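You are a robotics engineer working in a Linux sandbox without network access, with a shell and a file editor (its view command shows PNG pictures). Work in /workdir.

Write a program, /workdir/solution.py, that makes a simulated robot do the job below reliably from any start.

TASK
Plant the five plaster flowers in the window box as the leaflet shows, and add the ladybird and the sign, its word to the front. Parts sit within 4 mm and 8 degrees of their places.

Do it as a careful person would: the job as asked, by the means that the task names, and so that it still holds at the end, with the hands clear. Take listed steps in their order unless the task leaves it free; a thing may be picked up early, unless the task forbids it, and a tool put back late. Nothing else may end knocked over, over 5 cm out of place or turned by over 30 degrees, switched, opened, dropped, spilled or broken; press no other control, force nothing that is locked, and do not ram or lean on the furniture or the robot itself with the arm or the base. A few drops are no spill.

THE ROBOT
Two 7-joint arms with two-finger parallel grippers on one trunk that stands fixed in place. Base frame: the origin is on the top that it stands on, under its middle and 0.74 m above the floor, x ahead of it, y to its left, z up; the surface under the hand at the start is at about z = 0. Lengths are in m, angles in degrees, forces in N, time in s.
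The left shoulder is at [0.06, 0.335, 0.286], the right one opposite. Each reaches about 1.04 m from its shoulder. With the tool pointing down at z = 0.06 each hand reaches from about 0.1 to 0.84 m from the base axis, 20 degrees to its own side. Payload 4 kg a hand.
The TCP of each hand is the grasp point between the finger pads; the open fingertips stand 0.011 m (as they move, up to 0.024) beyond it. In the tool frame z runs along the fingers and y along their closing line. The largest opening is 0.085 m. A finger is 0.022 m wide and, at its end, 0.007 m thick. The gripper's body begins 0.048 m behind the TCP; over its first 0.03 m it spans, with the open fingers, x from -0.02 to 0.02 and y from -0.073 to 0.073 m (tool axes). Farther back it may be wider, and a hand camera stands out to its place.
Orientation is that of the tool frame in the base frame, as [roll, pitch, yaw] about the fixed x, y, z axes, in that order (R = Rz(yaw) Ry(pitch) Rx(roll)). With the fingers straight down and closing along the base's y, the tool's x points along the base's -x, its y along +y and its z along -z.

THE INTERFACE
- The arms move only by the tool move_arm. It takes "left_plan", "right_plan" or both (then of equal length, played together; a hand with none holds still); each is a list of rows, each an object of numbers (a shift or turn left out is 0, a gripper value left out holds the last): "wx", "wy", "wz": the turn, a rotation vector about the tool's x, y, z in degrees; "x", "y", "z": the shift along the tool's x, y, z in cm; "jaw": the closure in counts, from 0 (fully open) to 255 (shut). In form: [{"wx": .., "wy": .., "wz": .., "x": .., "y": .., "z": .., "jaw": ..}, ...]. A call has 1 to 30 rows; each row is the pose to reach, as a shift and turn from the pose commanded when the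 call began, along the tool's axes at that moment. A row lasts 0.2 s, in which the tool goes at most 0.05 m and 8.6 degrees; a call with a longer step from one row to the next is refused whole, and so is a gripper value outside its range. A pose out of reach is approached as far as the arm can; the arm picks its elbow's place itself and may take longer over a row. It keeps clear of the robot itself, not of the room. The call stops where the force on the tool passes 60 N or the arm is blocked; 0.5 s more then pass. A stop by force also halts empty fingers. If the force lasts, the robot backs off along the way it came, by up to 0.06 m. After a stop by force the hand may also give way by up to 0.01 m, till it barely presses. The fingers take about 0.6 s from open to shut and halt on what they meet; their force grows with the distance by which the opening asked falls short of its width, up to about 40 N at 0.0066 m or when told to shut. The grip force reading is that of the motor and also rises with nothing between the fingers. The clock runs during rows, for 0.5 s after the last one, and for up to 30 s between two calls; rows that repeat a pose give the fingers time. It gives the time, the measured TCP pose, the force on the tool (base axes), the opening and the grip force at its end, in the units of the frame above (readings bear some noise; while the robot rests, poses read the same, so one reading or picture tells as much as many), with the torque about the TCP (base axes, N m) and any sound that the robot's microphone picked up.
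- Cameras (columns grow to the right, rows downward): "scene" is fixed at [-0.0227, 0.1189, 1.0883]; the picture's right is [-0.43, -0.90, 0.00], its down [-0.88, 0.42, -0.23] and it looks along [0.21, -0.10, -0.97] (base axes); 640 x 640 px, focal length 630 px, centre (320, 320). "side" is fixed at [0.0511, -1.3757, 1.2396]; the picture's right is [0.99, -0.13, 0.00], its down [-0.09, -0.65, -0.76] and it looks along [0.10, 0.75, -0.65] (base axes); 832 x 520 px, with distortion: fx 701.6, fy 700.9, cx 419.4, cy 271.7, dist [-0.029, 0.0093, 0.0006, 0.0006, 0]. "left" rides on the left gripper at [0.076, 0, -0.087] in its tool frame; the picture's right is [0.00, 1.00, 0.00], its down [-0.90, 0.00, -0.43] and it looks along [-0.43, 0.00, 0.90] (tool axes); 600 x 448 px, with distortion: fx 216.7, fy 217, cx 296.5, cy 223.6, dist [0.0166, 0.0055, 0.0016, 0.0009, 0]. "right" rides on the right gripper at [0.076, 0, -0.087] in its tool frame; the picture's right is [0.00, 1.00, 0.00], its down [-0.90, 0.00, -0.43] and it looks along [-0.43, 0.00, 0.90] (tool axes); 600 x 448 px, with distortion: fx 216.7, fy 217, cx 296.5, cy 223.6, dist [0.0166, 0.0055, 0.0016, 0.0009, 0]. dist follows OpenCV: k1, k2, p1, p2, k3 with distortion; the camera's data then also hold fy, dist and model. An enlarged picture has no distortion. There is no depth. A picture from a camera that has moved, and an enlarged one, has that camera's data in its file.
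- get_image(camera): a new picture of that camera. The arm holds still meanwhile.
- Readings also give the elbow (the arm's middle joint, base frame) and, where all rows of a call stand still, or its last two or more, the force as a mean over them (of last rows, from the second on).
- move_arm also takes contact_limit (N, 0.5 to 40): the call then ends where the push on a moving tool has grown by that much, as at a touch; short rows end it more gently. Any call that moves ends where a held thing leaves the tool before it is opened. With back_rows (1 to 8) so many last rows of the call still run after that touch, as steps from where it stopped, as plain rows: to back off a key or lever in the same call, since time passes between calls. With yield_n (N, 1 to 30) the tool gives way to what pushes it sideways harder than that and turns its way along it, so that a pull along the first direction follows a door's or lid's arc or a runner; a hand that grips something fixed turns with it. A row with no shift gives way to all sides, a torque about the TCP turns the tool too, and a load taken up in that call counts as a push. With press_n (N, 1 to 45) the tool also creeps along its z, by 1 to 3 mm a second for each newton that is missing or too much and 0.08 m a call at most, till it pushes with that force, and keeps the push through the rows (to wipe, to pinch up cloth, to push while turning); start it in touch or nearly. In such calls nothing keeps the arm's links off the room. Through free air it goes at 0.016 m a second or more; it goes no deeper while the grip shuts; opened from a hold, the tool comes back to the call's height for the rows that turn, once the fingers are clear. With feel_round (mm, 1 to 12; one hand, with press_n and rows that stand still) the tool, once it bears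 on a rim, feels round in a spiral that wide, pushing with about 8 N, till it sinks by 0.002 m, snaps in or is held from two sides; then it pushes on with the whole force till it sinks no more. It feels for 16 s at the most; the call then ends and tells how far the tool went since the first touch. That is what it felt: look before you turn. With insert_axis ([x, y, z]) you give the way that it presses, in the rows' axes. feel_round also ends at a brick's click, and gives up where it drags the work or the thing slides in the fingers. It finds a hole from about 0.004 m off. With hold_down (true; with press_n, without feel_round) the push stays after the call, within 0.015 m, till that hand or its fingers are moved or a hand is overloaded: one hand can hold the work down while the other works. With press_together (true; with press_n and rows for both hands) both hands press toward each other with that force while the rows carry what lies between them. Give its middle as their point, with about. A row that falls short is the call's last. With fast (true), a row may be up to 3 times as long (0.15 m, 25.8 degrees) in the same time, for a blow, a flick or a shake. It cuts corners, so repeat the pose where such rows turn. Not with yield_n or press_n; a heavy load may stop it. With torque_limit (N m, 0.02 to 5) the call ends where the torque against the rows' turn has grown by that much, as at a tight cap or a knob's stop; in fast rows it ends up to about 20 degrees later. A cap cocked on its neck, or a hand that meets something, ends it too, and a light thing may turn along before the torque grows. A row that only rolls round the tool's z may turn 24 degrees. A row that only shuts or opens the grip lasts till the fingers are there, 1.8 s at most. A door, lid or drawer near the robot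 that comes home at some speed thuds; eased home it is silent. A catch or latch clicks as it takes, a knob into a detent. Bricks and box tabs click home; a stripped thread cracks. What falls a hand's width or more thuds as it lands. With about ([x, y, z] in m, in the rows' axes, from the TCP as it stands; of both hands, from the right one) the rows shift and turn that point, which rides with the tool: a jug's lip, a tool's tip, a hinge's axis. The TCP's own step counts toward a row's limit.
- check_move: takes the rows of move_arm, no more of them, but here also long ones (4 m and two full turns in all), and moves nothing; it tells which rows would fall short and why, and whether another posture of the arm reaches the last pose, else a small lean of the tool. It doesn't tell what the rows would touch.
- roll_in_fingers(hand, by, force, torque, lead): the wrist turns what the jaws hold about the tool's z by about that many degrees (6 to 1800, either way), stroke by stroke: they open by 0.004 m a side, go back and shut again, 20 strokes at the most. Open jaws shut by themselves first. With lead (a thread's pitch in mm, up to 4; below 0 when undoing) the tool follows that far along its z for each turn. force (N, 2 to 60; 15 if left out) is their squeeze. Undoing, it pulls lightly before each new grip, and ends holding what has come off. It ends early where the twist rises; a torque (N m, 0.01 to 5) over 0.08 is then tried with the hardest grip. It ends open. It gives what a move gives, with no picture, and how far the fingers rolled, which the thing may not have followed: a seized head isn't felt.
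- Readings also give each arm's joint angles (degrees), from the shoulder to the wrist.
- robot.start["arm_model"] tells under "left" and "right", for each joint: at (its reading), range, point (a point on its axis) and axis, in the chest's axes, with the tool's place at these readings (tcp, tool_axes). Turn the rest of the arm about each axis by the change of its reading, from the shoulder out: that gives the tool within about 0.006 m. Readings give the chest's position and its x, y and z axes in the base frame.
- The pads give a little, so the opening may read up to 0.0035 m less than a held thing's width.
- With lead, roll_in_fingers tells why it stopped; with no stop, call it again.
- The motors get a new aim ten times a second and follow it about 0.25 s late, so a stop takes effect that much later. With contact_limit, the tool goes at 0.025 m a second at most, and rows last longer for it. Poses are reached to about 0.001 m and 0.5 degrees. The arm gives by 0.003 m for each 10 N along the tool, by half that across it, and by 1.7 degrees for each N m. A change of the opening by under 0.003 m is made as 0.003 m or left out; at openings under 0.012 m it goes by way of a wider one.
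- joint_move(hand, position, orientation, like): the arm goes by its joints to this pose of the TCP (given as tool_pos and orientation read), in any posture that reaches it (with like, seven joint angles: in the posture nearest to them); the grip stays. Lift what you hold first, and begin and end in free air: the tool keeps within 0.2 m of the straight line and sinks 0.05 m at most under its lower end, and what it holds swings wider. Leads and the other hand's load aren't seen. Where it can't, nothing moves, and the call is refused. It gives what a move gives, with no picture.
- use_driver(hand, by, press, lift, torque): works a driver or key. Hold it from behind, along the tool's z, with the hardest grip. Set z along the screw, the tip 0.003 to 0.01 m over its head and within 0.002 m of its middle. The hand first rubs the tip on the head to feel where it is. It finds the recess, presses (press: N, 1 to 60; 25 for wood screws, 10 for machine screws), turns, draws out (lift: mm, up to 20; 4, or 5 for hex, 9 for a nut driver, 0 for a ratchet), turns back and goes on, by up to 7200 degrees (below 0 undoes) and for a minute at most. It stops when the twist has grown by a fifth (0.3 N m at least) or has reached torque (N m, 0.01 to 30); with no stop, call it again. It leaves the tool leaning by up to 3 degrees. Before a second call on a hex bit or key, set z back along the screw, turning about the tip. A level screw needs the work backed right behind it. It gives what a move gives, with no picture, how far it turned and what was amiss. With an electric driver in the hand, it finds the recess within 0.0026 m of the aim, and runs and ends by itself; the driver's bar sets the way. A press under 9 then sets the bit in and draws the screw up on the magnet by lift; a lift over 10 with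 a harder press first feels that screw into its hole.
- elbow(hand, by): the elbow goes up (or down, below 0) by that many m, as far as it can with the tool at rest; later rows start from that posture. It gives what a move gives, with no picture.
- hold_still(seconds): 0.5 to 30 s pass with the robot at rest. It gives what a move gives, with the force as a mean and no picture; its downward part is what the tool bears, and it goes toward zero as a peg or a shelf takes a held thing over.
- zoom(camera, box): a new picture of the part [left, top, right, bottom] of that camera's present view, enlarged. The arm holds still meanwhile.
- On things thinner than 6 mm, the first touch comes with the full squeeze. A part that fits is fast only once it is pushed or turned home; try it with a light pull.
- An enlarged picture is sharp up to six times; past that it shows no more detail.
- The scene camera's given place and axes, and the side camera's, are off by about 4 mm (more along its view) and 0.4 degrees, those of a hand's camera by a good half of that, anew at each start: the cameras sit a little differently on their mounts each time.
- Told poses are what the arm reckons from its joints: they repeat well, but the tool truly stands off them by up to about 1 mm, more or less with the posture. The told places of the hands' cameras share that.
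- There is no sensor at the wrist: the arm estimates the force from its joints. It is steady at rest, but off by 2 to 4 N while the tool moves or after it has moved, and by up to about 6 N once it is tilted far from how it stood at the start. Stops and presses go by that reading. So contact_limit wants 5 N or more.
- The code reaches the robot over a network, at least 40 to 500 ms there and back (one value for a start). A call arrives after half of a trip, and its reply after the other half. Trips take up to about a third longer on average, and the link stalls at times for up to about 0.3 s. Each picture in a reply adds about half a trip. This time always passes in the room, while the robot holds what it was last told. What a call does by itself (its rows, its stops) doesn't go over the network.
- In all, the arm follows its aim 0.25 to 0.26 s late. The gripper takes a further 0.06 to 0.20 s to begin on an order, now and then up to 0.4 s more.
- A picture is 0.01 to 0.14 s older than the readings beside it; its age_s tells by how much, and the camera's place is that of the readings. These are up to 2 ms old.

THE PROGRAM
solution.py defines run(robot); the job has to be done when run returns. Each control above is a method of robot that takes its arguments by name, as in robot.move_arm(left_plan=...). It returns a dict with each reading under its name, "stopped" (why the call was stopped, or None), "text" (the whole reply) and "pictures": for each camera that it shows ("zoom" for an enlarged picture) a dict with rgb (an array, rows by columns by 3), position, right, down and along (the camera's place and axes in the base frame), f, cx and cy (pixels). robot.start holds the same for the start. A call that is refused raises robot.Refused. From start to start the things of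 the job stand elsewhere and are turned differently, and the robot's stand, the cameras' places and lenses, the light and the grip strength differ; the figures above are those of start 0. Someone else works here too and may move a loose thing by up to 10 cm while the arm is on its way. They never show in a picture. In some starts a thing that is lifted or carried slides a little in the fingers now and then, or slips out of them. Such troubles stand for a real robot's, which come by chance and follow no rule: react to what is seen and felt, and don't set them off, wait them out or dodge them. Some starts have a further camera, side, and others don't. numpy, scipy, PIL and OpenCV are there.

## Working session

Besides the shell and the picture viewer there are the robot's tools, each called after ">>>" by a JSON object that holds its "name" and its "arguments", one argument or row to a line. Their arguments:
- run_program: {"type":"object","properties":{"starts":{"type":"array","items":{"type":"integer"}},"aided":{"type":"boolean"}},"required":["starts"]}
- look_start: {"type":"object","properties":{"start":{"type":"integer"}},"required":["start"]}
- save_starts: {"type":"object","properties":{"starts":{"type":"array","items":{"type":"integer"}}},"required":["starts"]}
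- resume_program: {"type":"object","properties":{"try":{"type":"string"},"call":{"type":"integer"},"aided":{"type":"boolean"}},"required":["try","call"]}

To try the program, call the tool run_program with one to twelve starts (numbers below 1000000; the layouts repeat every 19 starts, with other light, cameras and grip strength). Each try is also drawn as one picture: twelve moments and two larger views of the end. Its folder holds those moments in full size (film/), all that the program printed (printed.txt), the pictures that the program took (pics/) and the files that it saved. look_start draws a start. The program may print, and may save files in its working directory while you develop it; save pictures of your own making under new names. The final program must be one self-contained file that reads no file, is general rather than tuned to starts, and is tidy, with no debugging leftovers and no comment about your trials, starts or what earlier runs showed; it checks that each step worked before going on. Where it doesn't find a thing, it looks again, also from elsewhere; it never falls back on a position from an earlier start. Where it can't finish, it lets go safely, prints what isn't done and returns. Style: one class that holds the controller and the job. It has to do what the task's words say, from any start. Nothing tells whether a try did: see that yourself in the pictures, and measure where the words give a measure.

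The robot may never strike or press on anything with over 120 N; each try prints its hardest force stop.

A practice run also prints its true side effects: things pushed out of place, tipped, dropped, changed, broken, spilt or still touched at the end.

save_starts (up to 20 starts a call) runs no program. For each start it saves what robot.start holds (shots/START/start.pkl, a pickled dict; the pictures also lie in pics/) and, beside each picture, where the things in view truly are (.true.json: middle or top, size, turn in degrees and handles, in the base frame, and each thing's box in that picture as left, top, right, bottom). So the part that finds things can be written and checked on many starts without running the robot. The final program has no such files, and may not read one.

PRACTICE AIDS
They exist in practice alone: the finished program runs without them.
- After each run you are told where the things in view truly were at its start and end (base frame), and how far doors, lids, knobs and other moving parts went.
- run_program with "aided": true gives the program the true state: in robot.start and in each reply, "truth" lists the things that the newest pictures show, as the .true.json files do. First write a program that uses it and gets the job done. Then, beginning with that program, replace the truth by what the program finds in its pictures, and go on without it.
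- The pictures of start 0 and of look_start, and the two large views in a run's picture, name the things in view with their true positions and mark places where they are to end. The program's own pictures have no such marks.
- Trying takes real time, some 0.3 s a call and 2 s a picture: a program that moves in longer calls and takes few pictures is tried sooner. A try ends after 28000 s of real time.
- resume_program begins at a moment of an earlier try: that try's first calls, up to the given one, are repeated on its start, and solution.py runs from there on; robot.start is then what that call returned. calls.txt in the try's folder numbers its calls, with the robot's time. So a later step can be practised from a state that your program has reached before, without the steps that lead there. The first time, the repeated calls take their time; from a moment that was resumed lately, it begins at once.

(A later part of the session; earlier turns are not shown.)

View /workdir/v/m0.png

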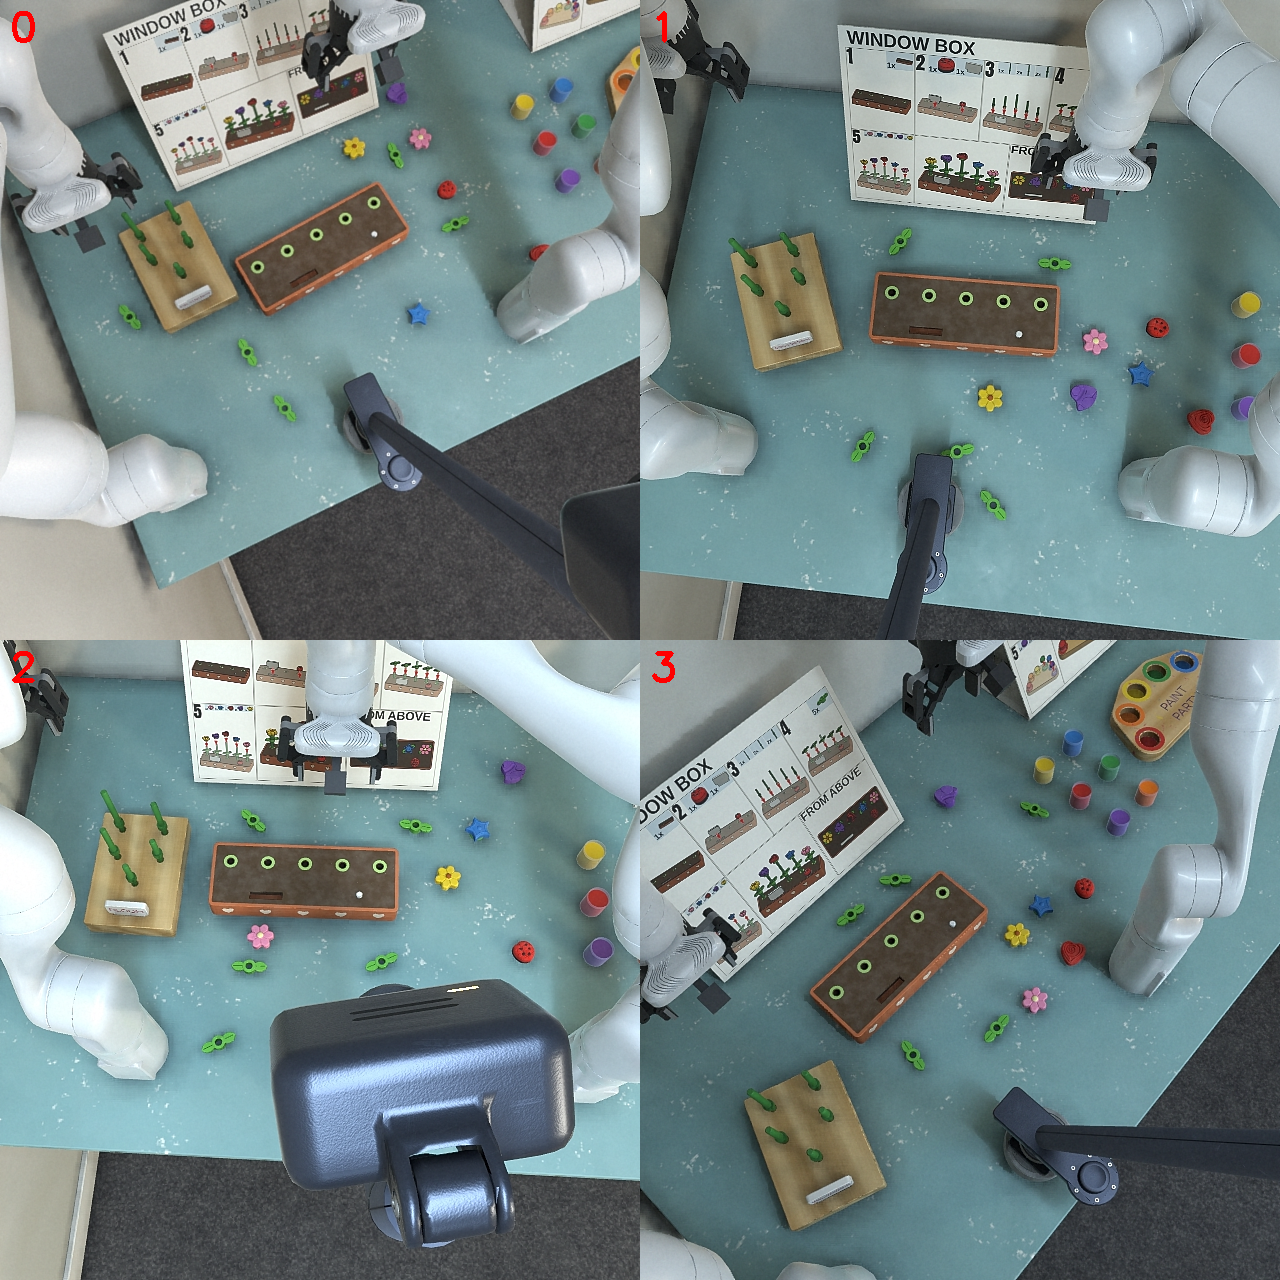

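View /workdir/v/m1.png

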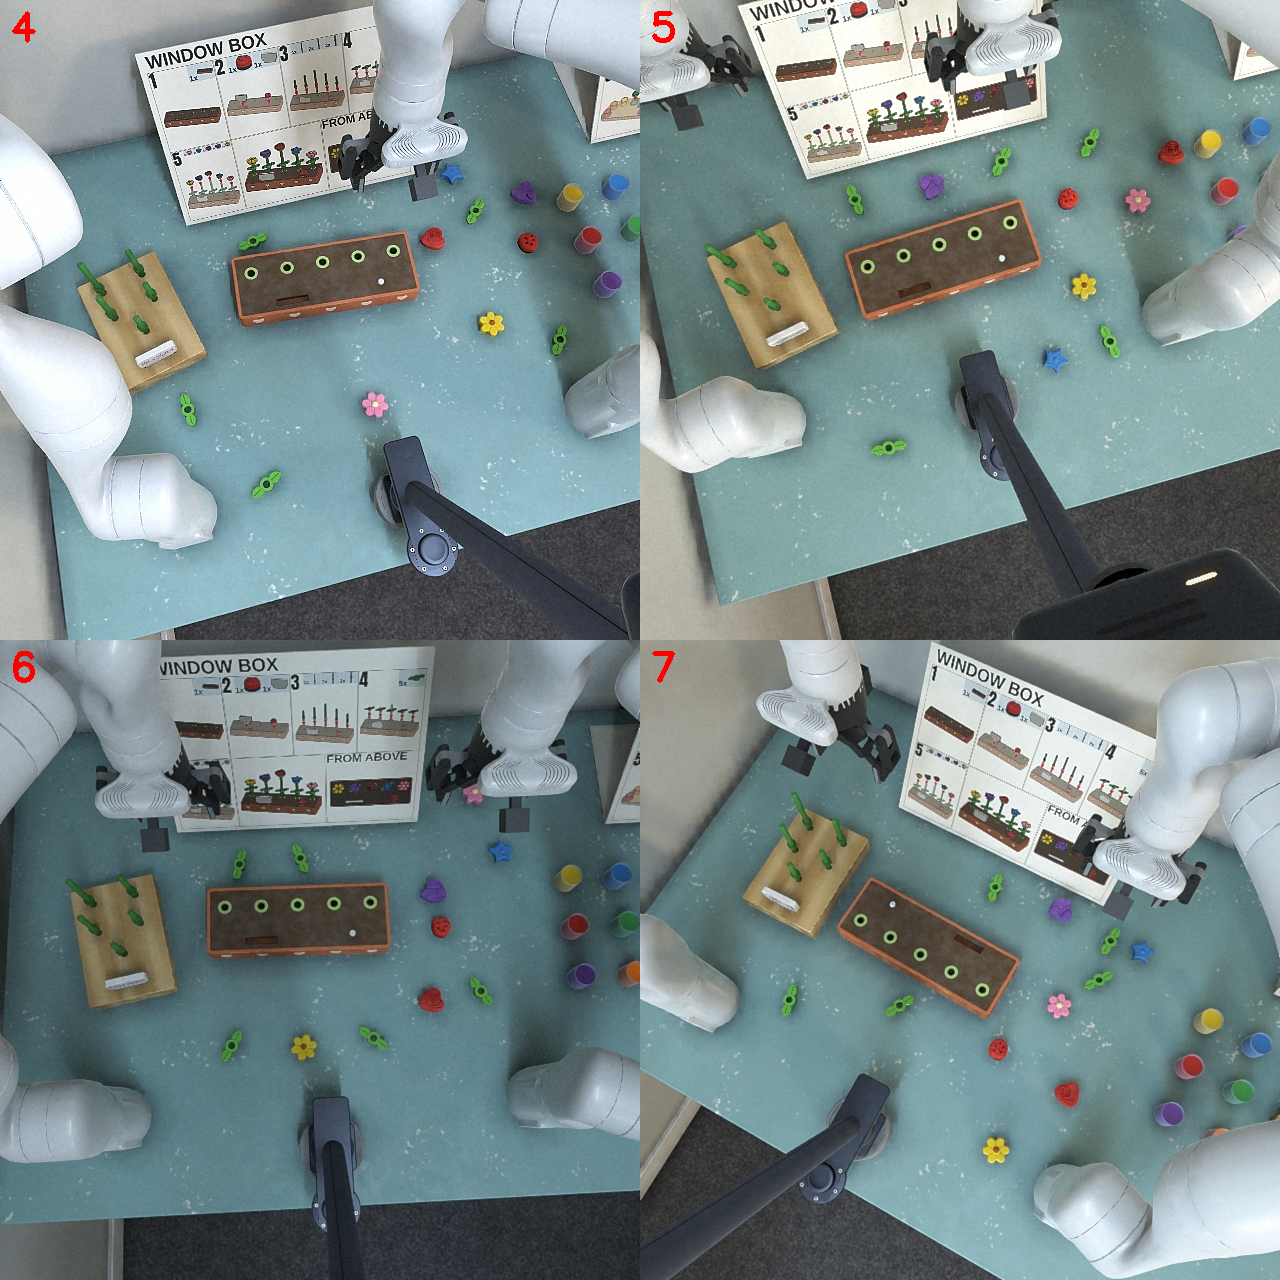

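View /workdir/v/m2.png

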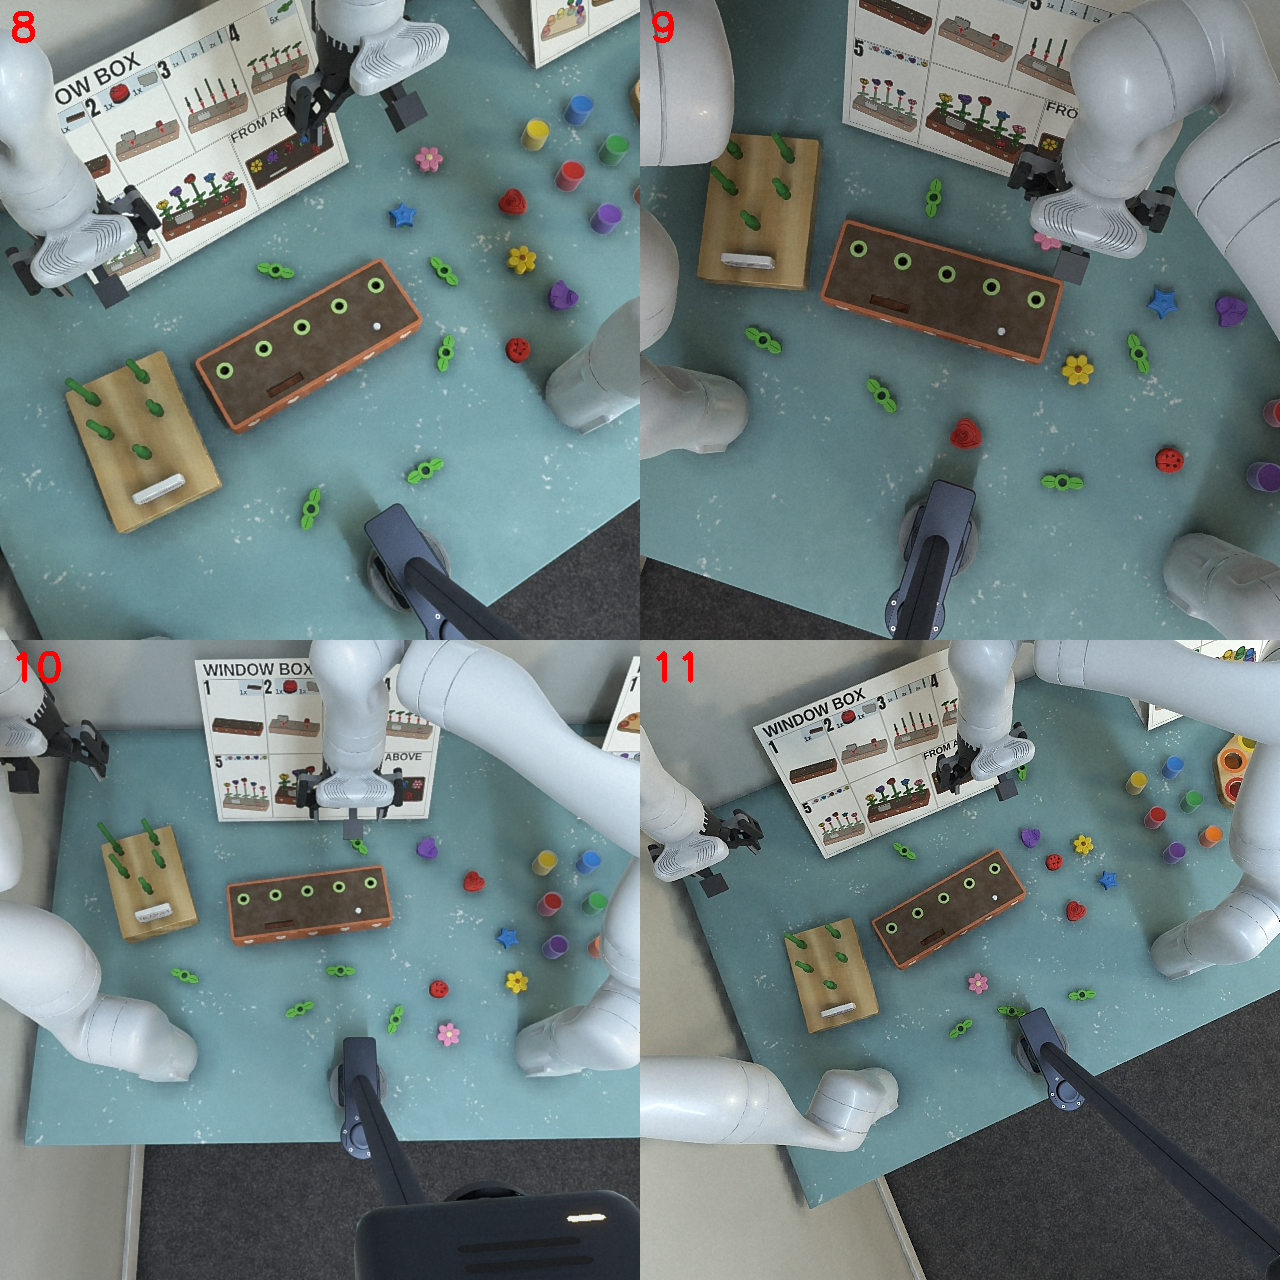

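View /workdir/v/m3.png

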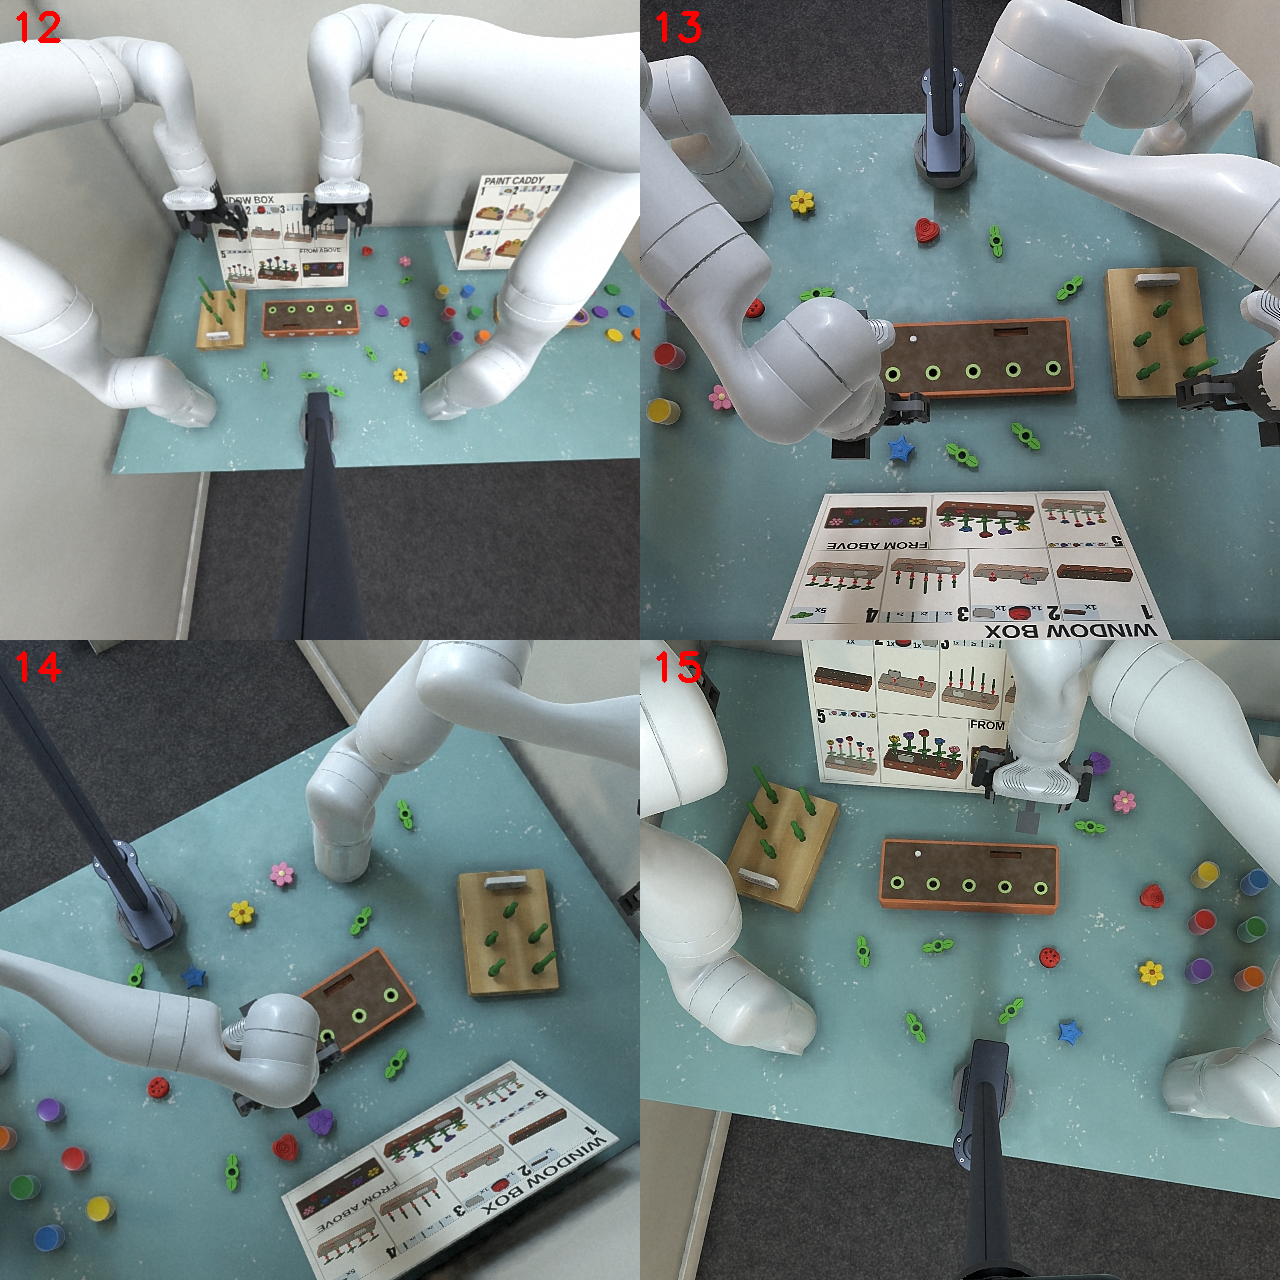

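View /workdir/v/m4.png

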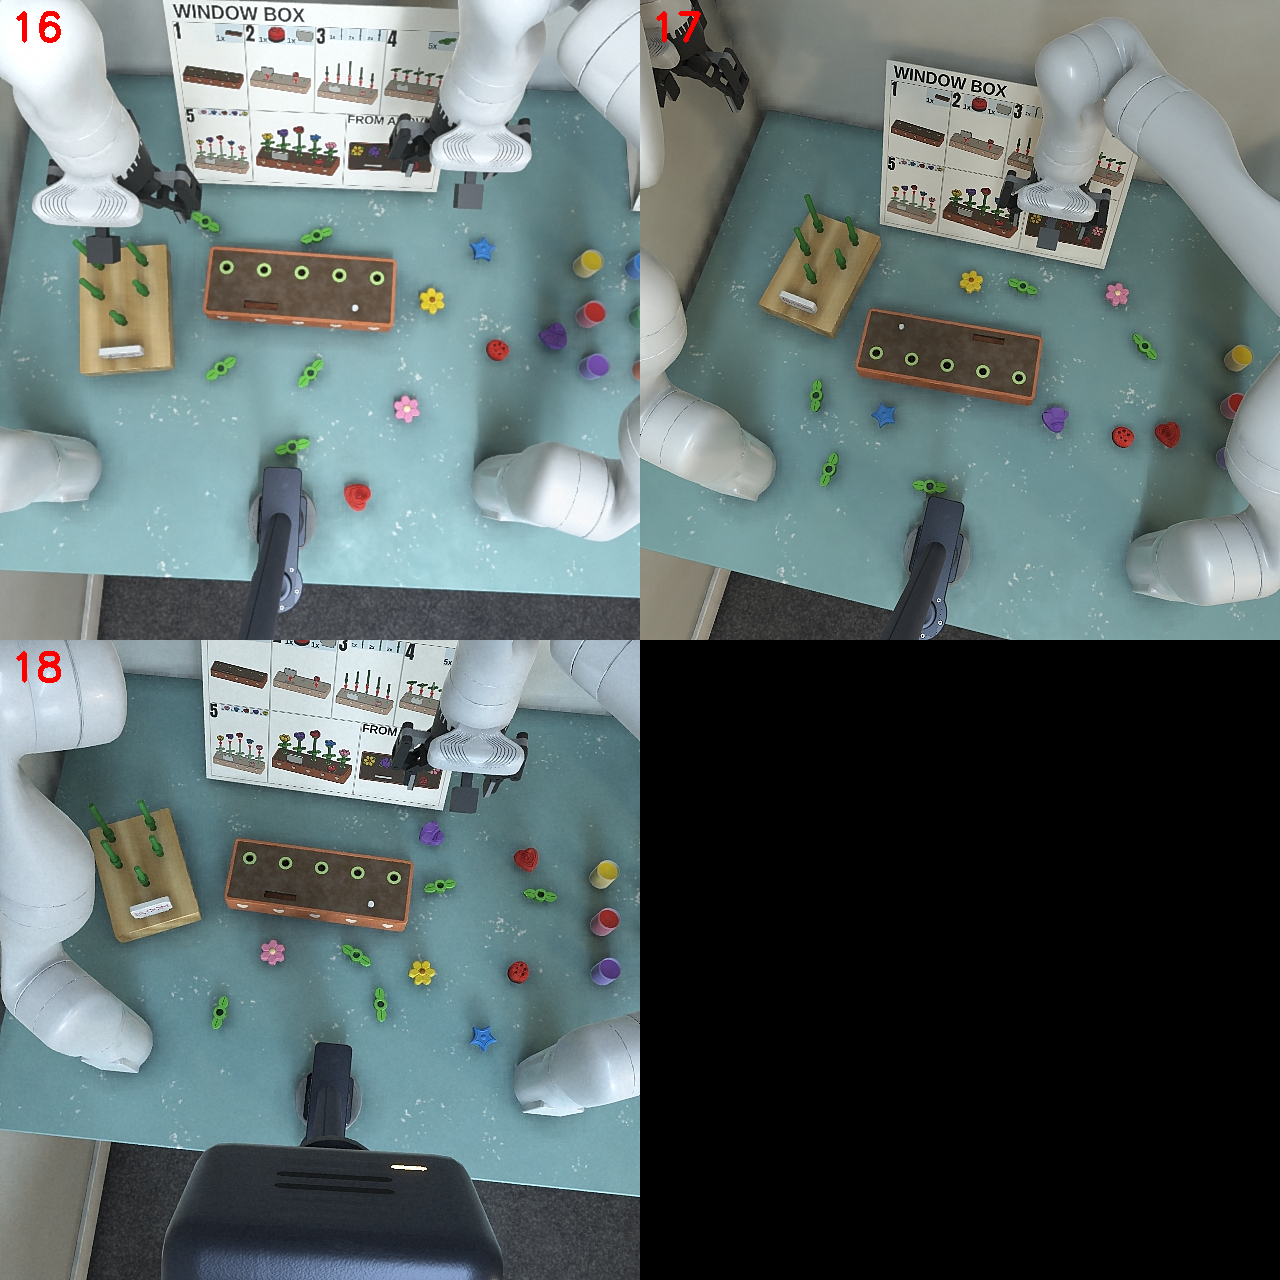

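```bash
cd /workdir; cat > tab.py <<'E'
import json,glob
names=set()
for i in range(19):
    seen={}
    for f in glob.glob(f'shots/{i}/pics/*.true.json'):
        for t in json.load(open(f))['things']:
            seen[(t['name'],tuple(t['centre']))]=t
            names.add(t['name'])
    print('---',i)
    print('; '.join(f"{k[0].split()[0]} {k[1][0]:.3f},{k[1][1]:.3f} y{t['yaw']:.0f}"+(f" TILT{t['tilt']}" if t['tilt'] else '') for k,t in sorted(seen.items())))
print(names)
E
python3 tab.py
cat > solution.py <<'E'
import numpy as np, cv2
from PIL import Image
from scipy.spatial.transform import Rotation as Rot
def run(robot):
    s=robot.start
    print(s.get('truth'))
    def goto(hand,pos,rpy,st):
        p0=np.array(st[hand+'_tool_pos']);R0=Rot.from_euler('xyz',st[hand+'_orientation'],degrees=True)
        R1=Rot.from_euler('xyz',rpy,degrees=True)
        d=R0.inv().apply(np.array(pos)-p0)*100; w=(R0.inv()*R1).as_rotvec(degrees=True)
        n=int(max(np.linalg.norm(d)/4.5,np.linalg.norm(w)/8,1))+1
        rows=[dict(x=d[0]*k/n,y=d[1]*k/n,z=d[2]*k/n,wx=w[0]*k/n,wy=w[1]*k/n,wz=w[2]*k/n) for k in range(1,n+1)]
        r=robot.move_arm(**{hand+'_plan':rows})
        print(r['text'],list(r['pictures']))
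        return r
    r=goto('right',[0.35,-0.40,0.35],[180,0,180],s)
    r=goto('left',[0.35,0.42,0.35],[180,0,180],r)
    r=robot.get_image(camera='scene'); print(r['text'])
    for box in ([100,0,400,200],[110,20,250,120],[220,0,360,100],[140,90,280,190],[260,40,400,140],[230,170,420,330],[110,190,250,340],[330,70,490,240]):
        z=robot.zoom(camera='scene',box=box)
        print(z['text'],{k:(v if k!='rgb' else v.shape) for k,v in z['pictures']['zoom'].items()})
    for box in ([420,180,560,350],[420,260,500,340],[430,180,510,260],[370,300,600,430]):
        z=robot.zoom(camera='side',box=box)
        print(z['text'],{k:(v if k!='rgb' else v.shape) for k,v in z['pictures']['zoom'].items()})
E
```

```text
--- 0
blue 0.137,-0.161 y169; leaf 0.088,0.124 y-165; leaf 0.204,0.143 y6; leaf 0.263,-0.300 y-90; leaf 0.351,0.306 y-163; leaf 0.433,-0.261 y177; long 0.466,0.229 y-87; medium 0.416,0.227 y-87; medium 0.469,0.160 y-87; pink 0.442,-0.317 y15; plaster 0.319,-0.056 y-85; purple 0.543,-0.322 y13; red 0.143,-0.409 y-28; short 0.373,0.190 y-87; short 0.419,0.157 y-87; yellow 0.477,-0.196 y-93
--- 1
blue 0.237,-0.312 y-164; leaf 0.011,-0.094 y46; leaf 0.078,0.118 y-27; leaf 0.085,-0.030 y112; leaf 0.410,-0.160 y91; leaf 0.422,0.102 y150; long 0.348,0.332 y-68; medium 0.302,0.313 y-68; medium 0.374,0.267 y-68; pink 0.282,-0.233 y-168; plaster 0.304,-0.020 y-89; purple 0.192,-0.219 y-124; red 0.171,-0.408 y110; short 0.273,0.264 y-68; short 0.328,0.248 y-68; yellow 0.173,-0.073 y-116
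--- 2
blue 0.459,-0.193 y-142; leaf 0.075,0.208 y-60; leaf 0.199,0.172 y-88; leaf 0.217,-0.036 y-63; leaf 0.458,0.187 y-132; leaf 0.463,-0.087 y-99; long 0.417,0.397 y-91; medium 0.367,0.398 y-91; medium 0.416,0.327 y-91; pink 0.248,0.157 y-81; plaster 0.345,0.092 y-89; purple 0.574,-0.250 y-142; red 0.094,-0.036 y79; short 0.322,0.364 y-91; short 0.366,0.328 y-91; yellow 0.366,-0.140 y-135
--- 3
blue 0.243,-0.307 y105; leaf 0.162,-0.095 y-88; leaf 0.229,0.024 y168; leaf 0.380,-0.452 y-165; leaf 0.465,-0.180 y45; leaf 0.474,-0.081 y-98; long 0.322,0.223 y-112; medium 0.275,0.241 y-112; medium 0.296,0.158 y-112; pink 0.146,-0.169 y123; plaster 0.356,-0.084 y-91; purple 0.512,-0.363 y-32; red 0.153,-0.276 y155; short 0.220,0.225 y-112; short 0.249,0.176 y-112; yellow 0.241,-0.237 y173
--- 4
blue 0.520,-0.240 y-76; leaf 0.071,0.203 y119; leaf 0.178,-0.315 y146; leaf 0.215,0.298 y-174; leaf 0.439,-0.258 y-43; leaf 0.478,0.134 y104; long 0.436,0.394 y-76; medium 0.388,0.382 y-76; medium 0.454,0.326 y-76; pink 0.148,0.009 y-54; plaster 0.375,0.032 y-95; purple 0.449,-0.351 y143; red 0.402,-0.170 y124; short 0.353,0.336 y-76; short 0.405,0.314 y-76; yellow 0.230,-0.214 y-69
--- 5
blue 0.040,-0.126 y-133; leaf -0.026,0.167 y-93; leaf 0.044,-0.219 y-172; leaf 0.376,-0.287 y-42; leaf 0.383,-0.133 y139; leaf 0.383,0.121 y8; long 0.320,0.334 y-79; medium 0.271,0.324 y-79; medium 0.334,0.265 y-79; pink 0.256,-0.331 y-168; plaster 0.242,0.005 y-88; purple 0.371,-0.007 y-142; red 0.320,-0.413 y133; short 0.234,0.281 y-79; short 0.285,0.256 y-79; yellow 0.141,-0.204 y104
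--- 6
blue 0.471,-0.316 y57; leaf 0.164,0.153 y-32; leaf 0.165,-0.077 y-128; leaf 0.234,-0.259 y31; leaf 0.474,0.133 y165; leaf 0.480,0.028 y19; long 0.407,0.374 y-79; medium 0.358,0.365 y-79; medium 0.420,0.305 y-79; pink 0.586,-0.282 y-94; plaster 0.365,0.036 y-91; purple 0.408,-0.195 y173; red 0.220,-0.178 y139; short 0.320,0.322 y-79; short 0.371,0.296 y-79; yellow 0.155,0.036 y-17
--- 7
blue 0.477,-0.282 y135; leaf 0.123,0.212 y15; leaf 0.202,0.043 y151; leaf 0.400,-0.235 y145; leaf 0.470,-0.001 y9; leaf 0.474,-0.225 y174; long 0.407,0.342 y-90; medium 0.357,0.342 y-90; medium 0.407,0.272 y-90; pink 0.326,-0.194 y-48; plaster 0.312,0.049 y87; purple 0.484,-0.126 y57; red 0.204,-0.269 y-99; short 0.312,0.307 y-90; short 0.357,0.272 y-90; yellow 0.070,-0.206 y-61
--- 8
blue 0.415,-0.276 y-119; leaf 0.089,-0.090 y88; leaf 0.127,0.064 y130; leaf 0.207,-0.207 y-49; leaf 0.309,-0.277 y-173; leaf 0.440,-0.070 y-135; long 0.395,0.233 y-96; medium 0.345,0.239 y-96; medium 0.387,0.164 y-96; pink 0.472,-0.362 y116; plaster 0.315,-0.052 y-91; purple 0.185,-0.395 y37; red 0.346,-0.427 y-125; short 0.297,0.209 y-96; short 0.338,0.169 y-96; yellow 0.263,-0.381 y14
--- 9
blue 0.375,-0.192 y172; leaf 0.112,-0.131 y104; leaf 0.147,0.126 y-121; leaf 0.168,0.298 y-103; leaf 0.302,-0.178 y39; leaf 0.421,0.144 y-172; long 0.391,0.407 y-77; medium 0.342,0.396 y-77; medium 0.407,0.339 y-77; pink 0.417,-0.019 y118; plaster 0.299,0.092 y-88; purple 0.392,-0.275 y-126; red 0.133,0.007 y-65; short 0.306,0.352 y-77; short 0.358,0.328 y-77; yellow 0.256,-0.107 y-67
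--- 10
blue 0.268,-0.287 y5; leaf 0.118,-0.072 y-25; leaf 0.139,0.100 y113; leaf 0.205,0.313 y-112; leaf 0.210,0.025 y-92; leaf 0.470,-0.015 y39; long 0.443,0.441 y-73; medium 0.395,0.427 y-73; medium 0.464,0.374 y-73; pink 0.089,-0.165 y-14; plaster 0.336,0.082 y-83; purple 0.452,-0.153 y38; red 0.382,-0.237 y168; short 0.362,0.380 y-73; short 0.416,0.360 y-73; yellow 0.183,-0.297 y-135
--- 11
blue 0.255,-0.275 y-91; leaf 0.063,-0.122 y73; leaf 0.092,0.020 y-122; leaf 0.102,0.127 y103; leaf 0.486,0.082 y30; leaf 0.553,-0.222 y-24; long 0.378,0.344 y-97; medium 0.328,0.350 y-97; medium 0.369,0.274 y-97; pink 0.169,0.058 y41; plaster 0.330,0.049 y-84; purple 0.403,-0.171 y88; red 0.222,-0.186 y163; short 0.279,0.321 y-97; short 0.319,0.280 y-97; yellow 0.342,-0.262 y170
--- 12
blue 0.219,-0.321 y24; leaf 0.098,-0.049 y64; leaf 0.146,0.024 y-90; leaf 0.164,0.157 y11; leaf 0.209,-0.162 y-155; leaf 0.478,-0.317 y115; long 0.405,0.336 y-87; medium 0.355,0.333 y-87; medium 0.410,0.266 y-87; pink 0.556,-0.324 y172; plaster 0.331,0.018 y-90; purple 0.353,-0.212 y171; red 0.606,-0.192 y70; short 0.313,0.296 y-87; short 0.360,0.263 y-87; yellow 0.137,-0.237 y-179
--- 13
blue 0.479,-0.069 y-137; leaf 0.148,0.083 y-173; leaf 0.228,0.198 y132; leaf 0.234,-0.204 y100; leaf 0.459,0.119 y-133; leaf 0.487,0.024 y57; long 0.373,0.362 y-89; medium 0.323,0.361 y-89; medium 0.374,0.292 y-89; pink 0.397,-0.338 y94; plaster 0.343,0.041 y-88; purple 0.406,-0.273 y-14; red 0.129,-0.029 y9; short 0.278,0.325 y-89; short 0.324,0.291 y-89; yellow 0.079,-0.233 y129
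--- 14
blue 0.123,0.015 y-146; leaf 0.051,0.459 y165; leaf 0.076,-0.068 y132; leaf 0.174,0.299 y-63; leaf 0.404,0.228 y-65; leaf 0.421,-0.077 y150; long 0.390,0.494 y-116; medium 0.345,0.516 y-116; medium 0.359,0.431 y-116; pink 0.042,0.226 y140; plaster 0.294,0.152 y-87; purple 0.421,0.081 y-83; red 0.429,0.014 y44; short 0.289,0.505 y-116; short 0.314,0.453 y-116; yellow 0.066,0.136 y-48
--- 15
blue 0.116,-0.125 y-32; leaf 0.086,0.122 y-142; leaf 0.137,-0.028 y144; leaf 0.199,0.231 y-161; leaf 0.228,0.109 y110; leaf 0.481,-0.122 y89; long 0.435,0.426 y-100; medium 0.386,0.435 y-100; medium 0.423,0.357 y-100; pink 0.535,-0.175 y76; plaster 0.353,0.074 y96; purple 0.602,-0.120 y-154; red 0.365,-0.239 y34; short 0.335,0.408 y-100; short 0.374,0.366 y-100; yellow 0.234,-0.249 y76
--- 16
blue 0.437,-0.306 y-167; leaf 0.106,-0.007 y-72; leaf 0.221,-0.030 y-39; leaf 0.223,0.112 y-51; leaf 0.452,-0.030 y-67; leaf 0.468,0.156 y59; long 0.375,0.312 y-83; medium 0.326,0.306 y-83; medium 0.384,0.243 y-83; pink 0.170,-0.182 y-110; plaster 0.355,-0.009 y-92; purple 0.297,-0.416 y154; red 0.035,-0.110 y100; short 0.285,0.265 y-83; short 0.335,0.236 y-83; yellow 0.346,-0.221 y-116
--- 17
blue 0.189,0.135 y85; leaf 0.087,0.199 y174; leaf 0.097,0.036 y97; leaf 0.199,0.256 y-169; leaf 0.408,-0.269 y50; leaf 0.472,-0.043 y-102; long 0.489,0.334 y-99; medium 0.440,0.342 y-99; medium 0.477,0.265 y-99; pink 0.492,-0.208 y-123; plaster 0.312,0.053 y93; purple 0.245,-0.141 y15; red 0.266,-0.324 y-117; short 0.389,0.315 y-99; short 0.428,0.273 y-99; yellow 0.458,0.048 y118
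--- 18
blue 0.121,-0.230 y27; leaf 0.121,0.184 y170; leaf 0.160,-0.069 y-171; leaf 0.238,-0.023 y-119; leaf 0.374,-0.321 y86; leaf 0.374,-0.153 y108; long 0.391,0.401 y-66; medium 0.345,0.381 y-66; medium 0.419,0.337 y-66; pink 0.227,0.113 y63; plaster 0.350,0.048 y-92; purple 0.464,-0.134 y54; red 0.437,-0.296 y-122; short 0.318,0.331 y-66; short 0.373,0.317 y-66; yellow 0.218,-0.130 y158
{'pink daisy head', 'purple bud head', 'plaster planter', 'leaf pair', 'yellow daisy head', 'long stem', 'blue star flower head', 'short stem', 'medium stem', 'red rose head'}
```

>>> {"name": "run_program", "arguments": {
  "starts": [0],
  "aided": true
}}

```text
start 0: the program ran to its end; ended at 13 s after 15 calls; force stops 0; side effects: none; picture: runs/002_start0/film.png
truly, at the start (base frame, m): plaster planter middle [0.319, -0.056, 0.023], turned -85.0 degrees; short stem middle [0.373, 0.19, 0.052], turned -87.0 degrees; leaf pair middle [0.351, 0.306, 0.007], turned -163.0 degrees; yellow daisy head middle [0.477, -0.196, 0.011], turned -93.0 degrees; medium stem middle [0.469, 0.16, 0.065], turned -87.0 degrees; leaf pair middle [0.204, 0.143, 0.007], turned 6.0 degrees; purple bud head middle [0.543, -0.322, 0.012], turned 13.0 degrees; long stem middle [0.466, 0.229, 0.078], turned -87.0 degrees; leaf pair middle [0.088, 0.124, 0.007], turned -165.0 degrees; red rose head middle [0.143, -0.409, 0.012], turned -28.0 degrees; medium stem middle [0.416, 0.227, 0.065], turned -87.0 degrees; leaf pair middle [0.433, -0.261, 0.007], turned 177.0 degrees; blue star flower head middle [0.137, -0.161, 0.011], turned 169.0 degrees; short stem middle [0.419, 0.157, 0.052], turned -87.0 degrees; leaf pair middle [0.263, -0.3, 0.007], turned -90.0 degrees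; pink daisy head middle [0.442, -0.317, 0.011], turned 15.0 degrees
truly, at the end (base frame, m): plaster planter middle [0.319, -0.056, 0.023], turned -85.0 degrees; short stem middle [0.373, 0.19, 0.052], turned -87.0 degrees; leaf pair middle [0.351, 0.306, 0.007], turned -163.0 degrees; yellow daisy head middle [0.477, -0.196, 0.011], turned -93.0 degrees; medium stem middle [0.469, 0.16, 0.065], turned -87.0 degrees; leaf pair middle [0.204, 0.143, 0.007], turned 6.0 degrees; purple bud head middle [0.543, -0.322, 0.012], turned 13.0 degrees; long stem middle [0.466, 0.229, 0.078], turned -87.0 degrees; leaf pair middle [0.088, 0.124, 0.007], turned -165.0 degrees; red rose head middle [0.143, -0.409, 0.012], turned -28.0 degrees; medium stem middle [0.416, 0.227, 0.065], turned -87.0 degrees; leaf pair middle [0.433, -0.261, 0.007], turned 177.0 degrees; blue star flower head middle [0.137, -0.161, 0.011], turned 169.0 degrees; short stem middle [0.419, 0.157, 0.052], turned -87.0 degrees; leaf pair middle [0.263, -0.3, 0.007], turned -90.0 degrees; pink daisy head middle [0.442, -0.317, 0.011], turned 15.0 degrees
, 'cy': 1142.9, 'age_s': 0.049, 'rgb': (640, 640, 3)}
4.57 times; it has an f, cx and cy of its own {'position': array([-0.0227,  0.1189,  1.0883]), 'right': array([-0.4301, -0.9028,  0.    ]), 'down': array([-0.8782,  0.4184, -0.2318]), 'along': array([ 0.2093, -0.0997, -0.9728]), 'f': 2878.5, 'cx': 274.3, 'cy': 1371.4, 'age_s': 0.085, 'rgb': (640, 640, 3)}
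3.37 times; it has an f, cx and cy of its own {'position': array([-0.0227,  0.1189,  1.0883]), 'right': array([-0.4301, -0.9028,  0.    ]), 'down': array([-0.8782,  0.4184, -0.2318]), 'along': array([ 0.2093, -0.0997, -0.9728]), 'f': 2121.0, 'cx': 303.2, 'cy': 555.8, 'age_s': 0.098, 'rgb': (640, 640, 3)}
4.27 times; it has an f, cx and cy of its own {'position': array([-0.0227,  0.1189,  1.0883]), 'right': array([-0.4301, -0.9028,  0.    ]), 'down': array([-0.8782,  0.4184, -0.2318]), 'along': array([ 0.2093, -0.0997, -0.9728]), 'f': 2686.6, 'cx': 917.3, 'cy': 554.7, 'age_s': 0.067, 'rgb': (640, 640, 3)}
3.76 times; it has an f, cx and cy of its own {'position': array([-0.0227,  0.1189,  1.0883]), 'right': array([-0.4301, -0.9028,  0.    ]), 'down': array([-0.8782,  0.4184, -0.2318]), 'along': array([ 0.2093, -0.0997, -0.9728]), 'f': 2370.5, 'cx': -18.8, 'cy': 941.2, 'age_s': 0.093, 'rgb': (640, 640, 3)}
3.04 times; it has an f, cx and cy of its own {'position': array([ 0.0511, -1.3757,  1.2396]), 'right': array([ 0.9914, -0.1309,  0.    ]), 'down': array([-0.0856, -0.6484, -0.7564]), 'along': array([ 0.099 ,  0.7499, -0.6541]), 'f': 2135.0, 'cx': 200.8, 'cy': 279.7, 'age_s': 0.101, 'rgb': (518, 832, 3)}
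6.47 times; it has an f, cx and cy of its own {'position': array([ 0.0511, -1.3757,  1.2396]), 'right': array([ 0.9914, -0.1309,  0.    ]), 'down': array([-0.0856, -0.6484, -0.7564]), 'along': array([ 0.099 ,  0.7499, -0.6541]), 'f': 4542.6, 'cx': 153.1, 'cy': 75.6, 'age_s': 0.08, 'rgb': (518, 832, 3)}
6.46 times; it has an f, cx and cy of its own {'position': array([ 0.0511, -1.3757,  1.2396]), 'right': array([ 0.9914, -0.1309,  0.    ]), 'down': array([-0.0856, -0.6484, -0.7564]), 'along': array([ 0.099 ,  0.7499, -0.6541]), 'f': 4532.9, 'cx': 89.0, 'cy': 593.8, 'age_s': 0.052, 'rgb': (518, 832, 3)}
3.61 times; it has an f, cx and cy of its own {'position': array([ 0.0511, -1.3757,  1.2396]), 'right': array([ 0.9914, -0.1309,  0.    ]), 'down': array([-0.0856, -0.6484, -0.7564]), 'along': array([ 0.099 ,  0.7499, -0.6541]), 'f': 2532.6, 'cx': 178.5, 'cy': -78.7, 'age_s': 0.052, 'rgb': (518, 832, 3)}
```

```bash
cd /workdir; ls -R runs/002_start0; head -c 6000 runs/002_start0/printed.txt | tail -c 3500; cat runs/002_start0/calls.txt
```

```text
runs/002_start0:
calls.txt
film
film.png
pics
printed.txt
solution.py

runs/002_start0/film:
00_0s.png
01_0s.png
02_8s.png
03_8s.png
04_8s.png
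05_8s.png
06_8s.png
07_13s.png
08_13s.png
09_13s.png
10_13s.png
11_13s.png

runs/002_start0/pics:
000_left.json
000_left.png
000_right.json
000_right.png
000_scene.json
000_scene.png
000_side.json
000_side.png
004_scene.json
004_scene.png
005_zoom.json
005_zoom.png
006_zoom.json
006_zoom.png
007_zoom.json
007_zoom.png
008_zoom.json
008_zoom.png
009_zoom.json
009_zoom.png
010_zoom.json
010_zoom.png
011_zoom.json
011_zoom.png
012_zoom.json
012_zoom.png
013_zoom.json
013_zoom.png
014_zoom.json
014_zoom.png
015_zoom.json
015_zoom.png
016_zoom.json
016_zoom.png
oint angles: [0.2, 5.6, -16.0, 97.6, 1.5, 77.0, 163.5]
left_elbow: [0.0991, 0.3361, 0.705]
right_tool_pos: [0.3501, -0.4003, 0.3499]
right_orientation: [179.8, 0.2, 179.9]
right_wrist_force: [-0.4, 0.2, 1.5]
right_ft_torque: [0.19, 0.12, -0.09]
right_width: 0.0852
right_grasp_force: 0.0
right_joint angles: [-93.7, 17.4, -99.0, 98.8, 17.1, 84.0, 172.4]
right_elbow: [0.04, -0.4489, 0.689]
right joints allow a turn about the tool's z of: [360.0, -50.0]
chest position: [0.0001, -0.0001, 0.286]
chest axes: [[1.0, 0.0, 0.0], [0.0, 1.0, 0.0], [0.0, 0.0, 1.0]] []
time: 7.7
left_tool_pos: [0.3653, 0.3506, 0.3424]
left_orientation: [178.8, 0.2, 179.6]
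left_wrist_force: [1.7, -1.7, 0.0]
left_ft_torque: [0.29, 0.22, 0.05]
left_width: 0.0852
left_grasp_force: 0.1
left_joint angles: [-81.2, 7.5, -85.3, 99.2, 8.8, 80.2, 174.8]
left_elbow: [0.056, 0.38, 0.7039]
right_tool_pos: [0.35, -0.3999, 0.3497]
right_orientation: [180.0, 0.0, -180.0]
right_wrist_force: [-0.3, -0.1, 1.5]
right_ft_torque: [0.06, -0.1, 0.03]
right_width: 0.0852
right_grasp_force: 0.0
right_joint angles: [-93.2, 17.2, -98.6, 98.8, 17.1, 84.1, 172.4]
right_elbow: [0.0412, -0.4471, 0.6899]
left joints allow a turn about the tool's z of: [60.0, -350.0]
the left upper arm leant on something, up to 56 N
chest position: [0.0001, -0.0001, 0.286]
chest axes: [[1.0, 0.0001, 0.0001], [-0.0001, 1.0, 0.0002], [-0.0001, -0.0002, 1.0]]
hardest press of base, trunk or arm so far: 53 N
stops so far: 1
stopped in row 5 (left hand): the arm was blocked (upper arm on something outside); the commanded pose is now the measured one []
taken
2.13 times; it has an f, cx and cy of its own {'position': array([-0.0227,  0.1189,  1.0883]), 'right': array([-0.4301, -0.9028,  0.    ]), 'down': array([-0.8782,  0.4184, -0.2318]), 'along': array([ 0.2093, -0.0997, -0.9728]), 'f': 1343.3, 'cx': 469.3, 'cy': 682.7, 'age_s': 0.105, 'rgb': (640, 640, 3)}
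4.57 times; it has an f, cx and cy of its own {'position': array([-0.0227,  0.1189,  1.0883]), 'right': array([-0.4301, -0.9028,  0.    ]), 'down': array([-0.8782,  0.4184, -0.2318]), 'along': array([ 0.2093, -0.0997, -0.9728]), 'f': 2878.5, 'cx': 960.0, 'cy': 1462.9, 'age_s': 0.067, 'rgb': (640, 640, 3)}
4.57 times; it has an f, cx and cy of its own {'position': array([-0.0227,  0.1189,  1.0883]), 'right': array([-0.4301, -0.9028,  0.    ]), 'down': array([-0.8782,  0.4184, -0.2318]), 'along': array([ 0.2093, -0.0997, -0.9728]), 'f': 2878.5, 'cx': 457.1, 'cy': 1462.9, 'age_s': 0.04, 'rgb': (640, 640, 3)}
4.57 times; it has an f, cx and cy of its own {'position': array([-0.0227,  0.1189,  1.0883]), 'right': array([-0.4301, -0.9028,  0.    ]), 'down': array([-0.8782,  0.4184, -0.2318]), 'along': array([ 0.2093, -0.0997, -0.9728]), 'f': 2878.5, 'cx': 822.9, 'cy': 1142.9, 'age_s': 0.049, 'rgb': (640, 640, 3)}
4.57 times; it has an f, cx and cy of its own {'position': array([-0.0227,  0.1189,  1.0883]), 'right': array([-0.4301, -0.9028,  0.    ]), 'down': array([-0.8782,  0.4184, -0.2318]), 'along': array([ 0.2093, -0.0997, -0.9728]), 'f': 2878.5, 'cx': 274.3, 'cy': 1371.4, 'age_s': 0.085, 'rgb': (640, 640, 3)}
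3.37 times; it has an f, cx and cy of its own {'position': array([-0.0227,  0.1189,  1.0883]), 'right': array([-0.4301, -0.9028,  0.    ]), 'down': array([-0.8782,  0.4184, -0.2318]), 'along': array([ 0.2093, -0.0997, -0.9728]), 'f': 2121.0, 'cx': 303.2, 'cy': 555.8, 'age_s': 0.098, 'rgb': (640, 640, 3)}
4.27 times; it has an f, cx and cy of its own {'position': arr1 3.7 s move_arm
2 7.7 s move_arm
3 8.0 s get_image
4 8.4 s zoom
5 8.8 s zoom
6 9.2 s zoom
7 9.7 s zoom
8 10.0 s zoom
9 10.5 s zoom
10 10.9 s zoom
11 11.4 s zoom
12 11.8 s zoom
13 12.2 s zoom
14 12.6 s zoom
15 13.0 s zoom
```

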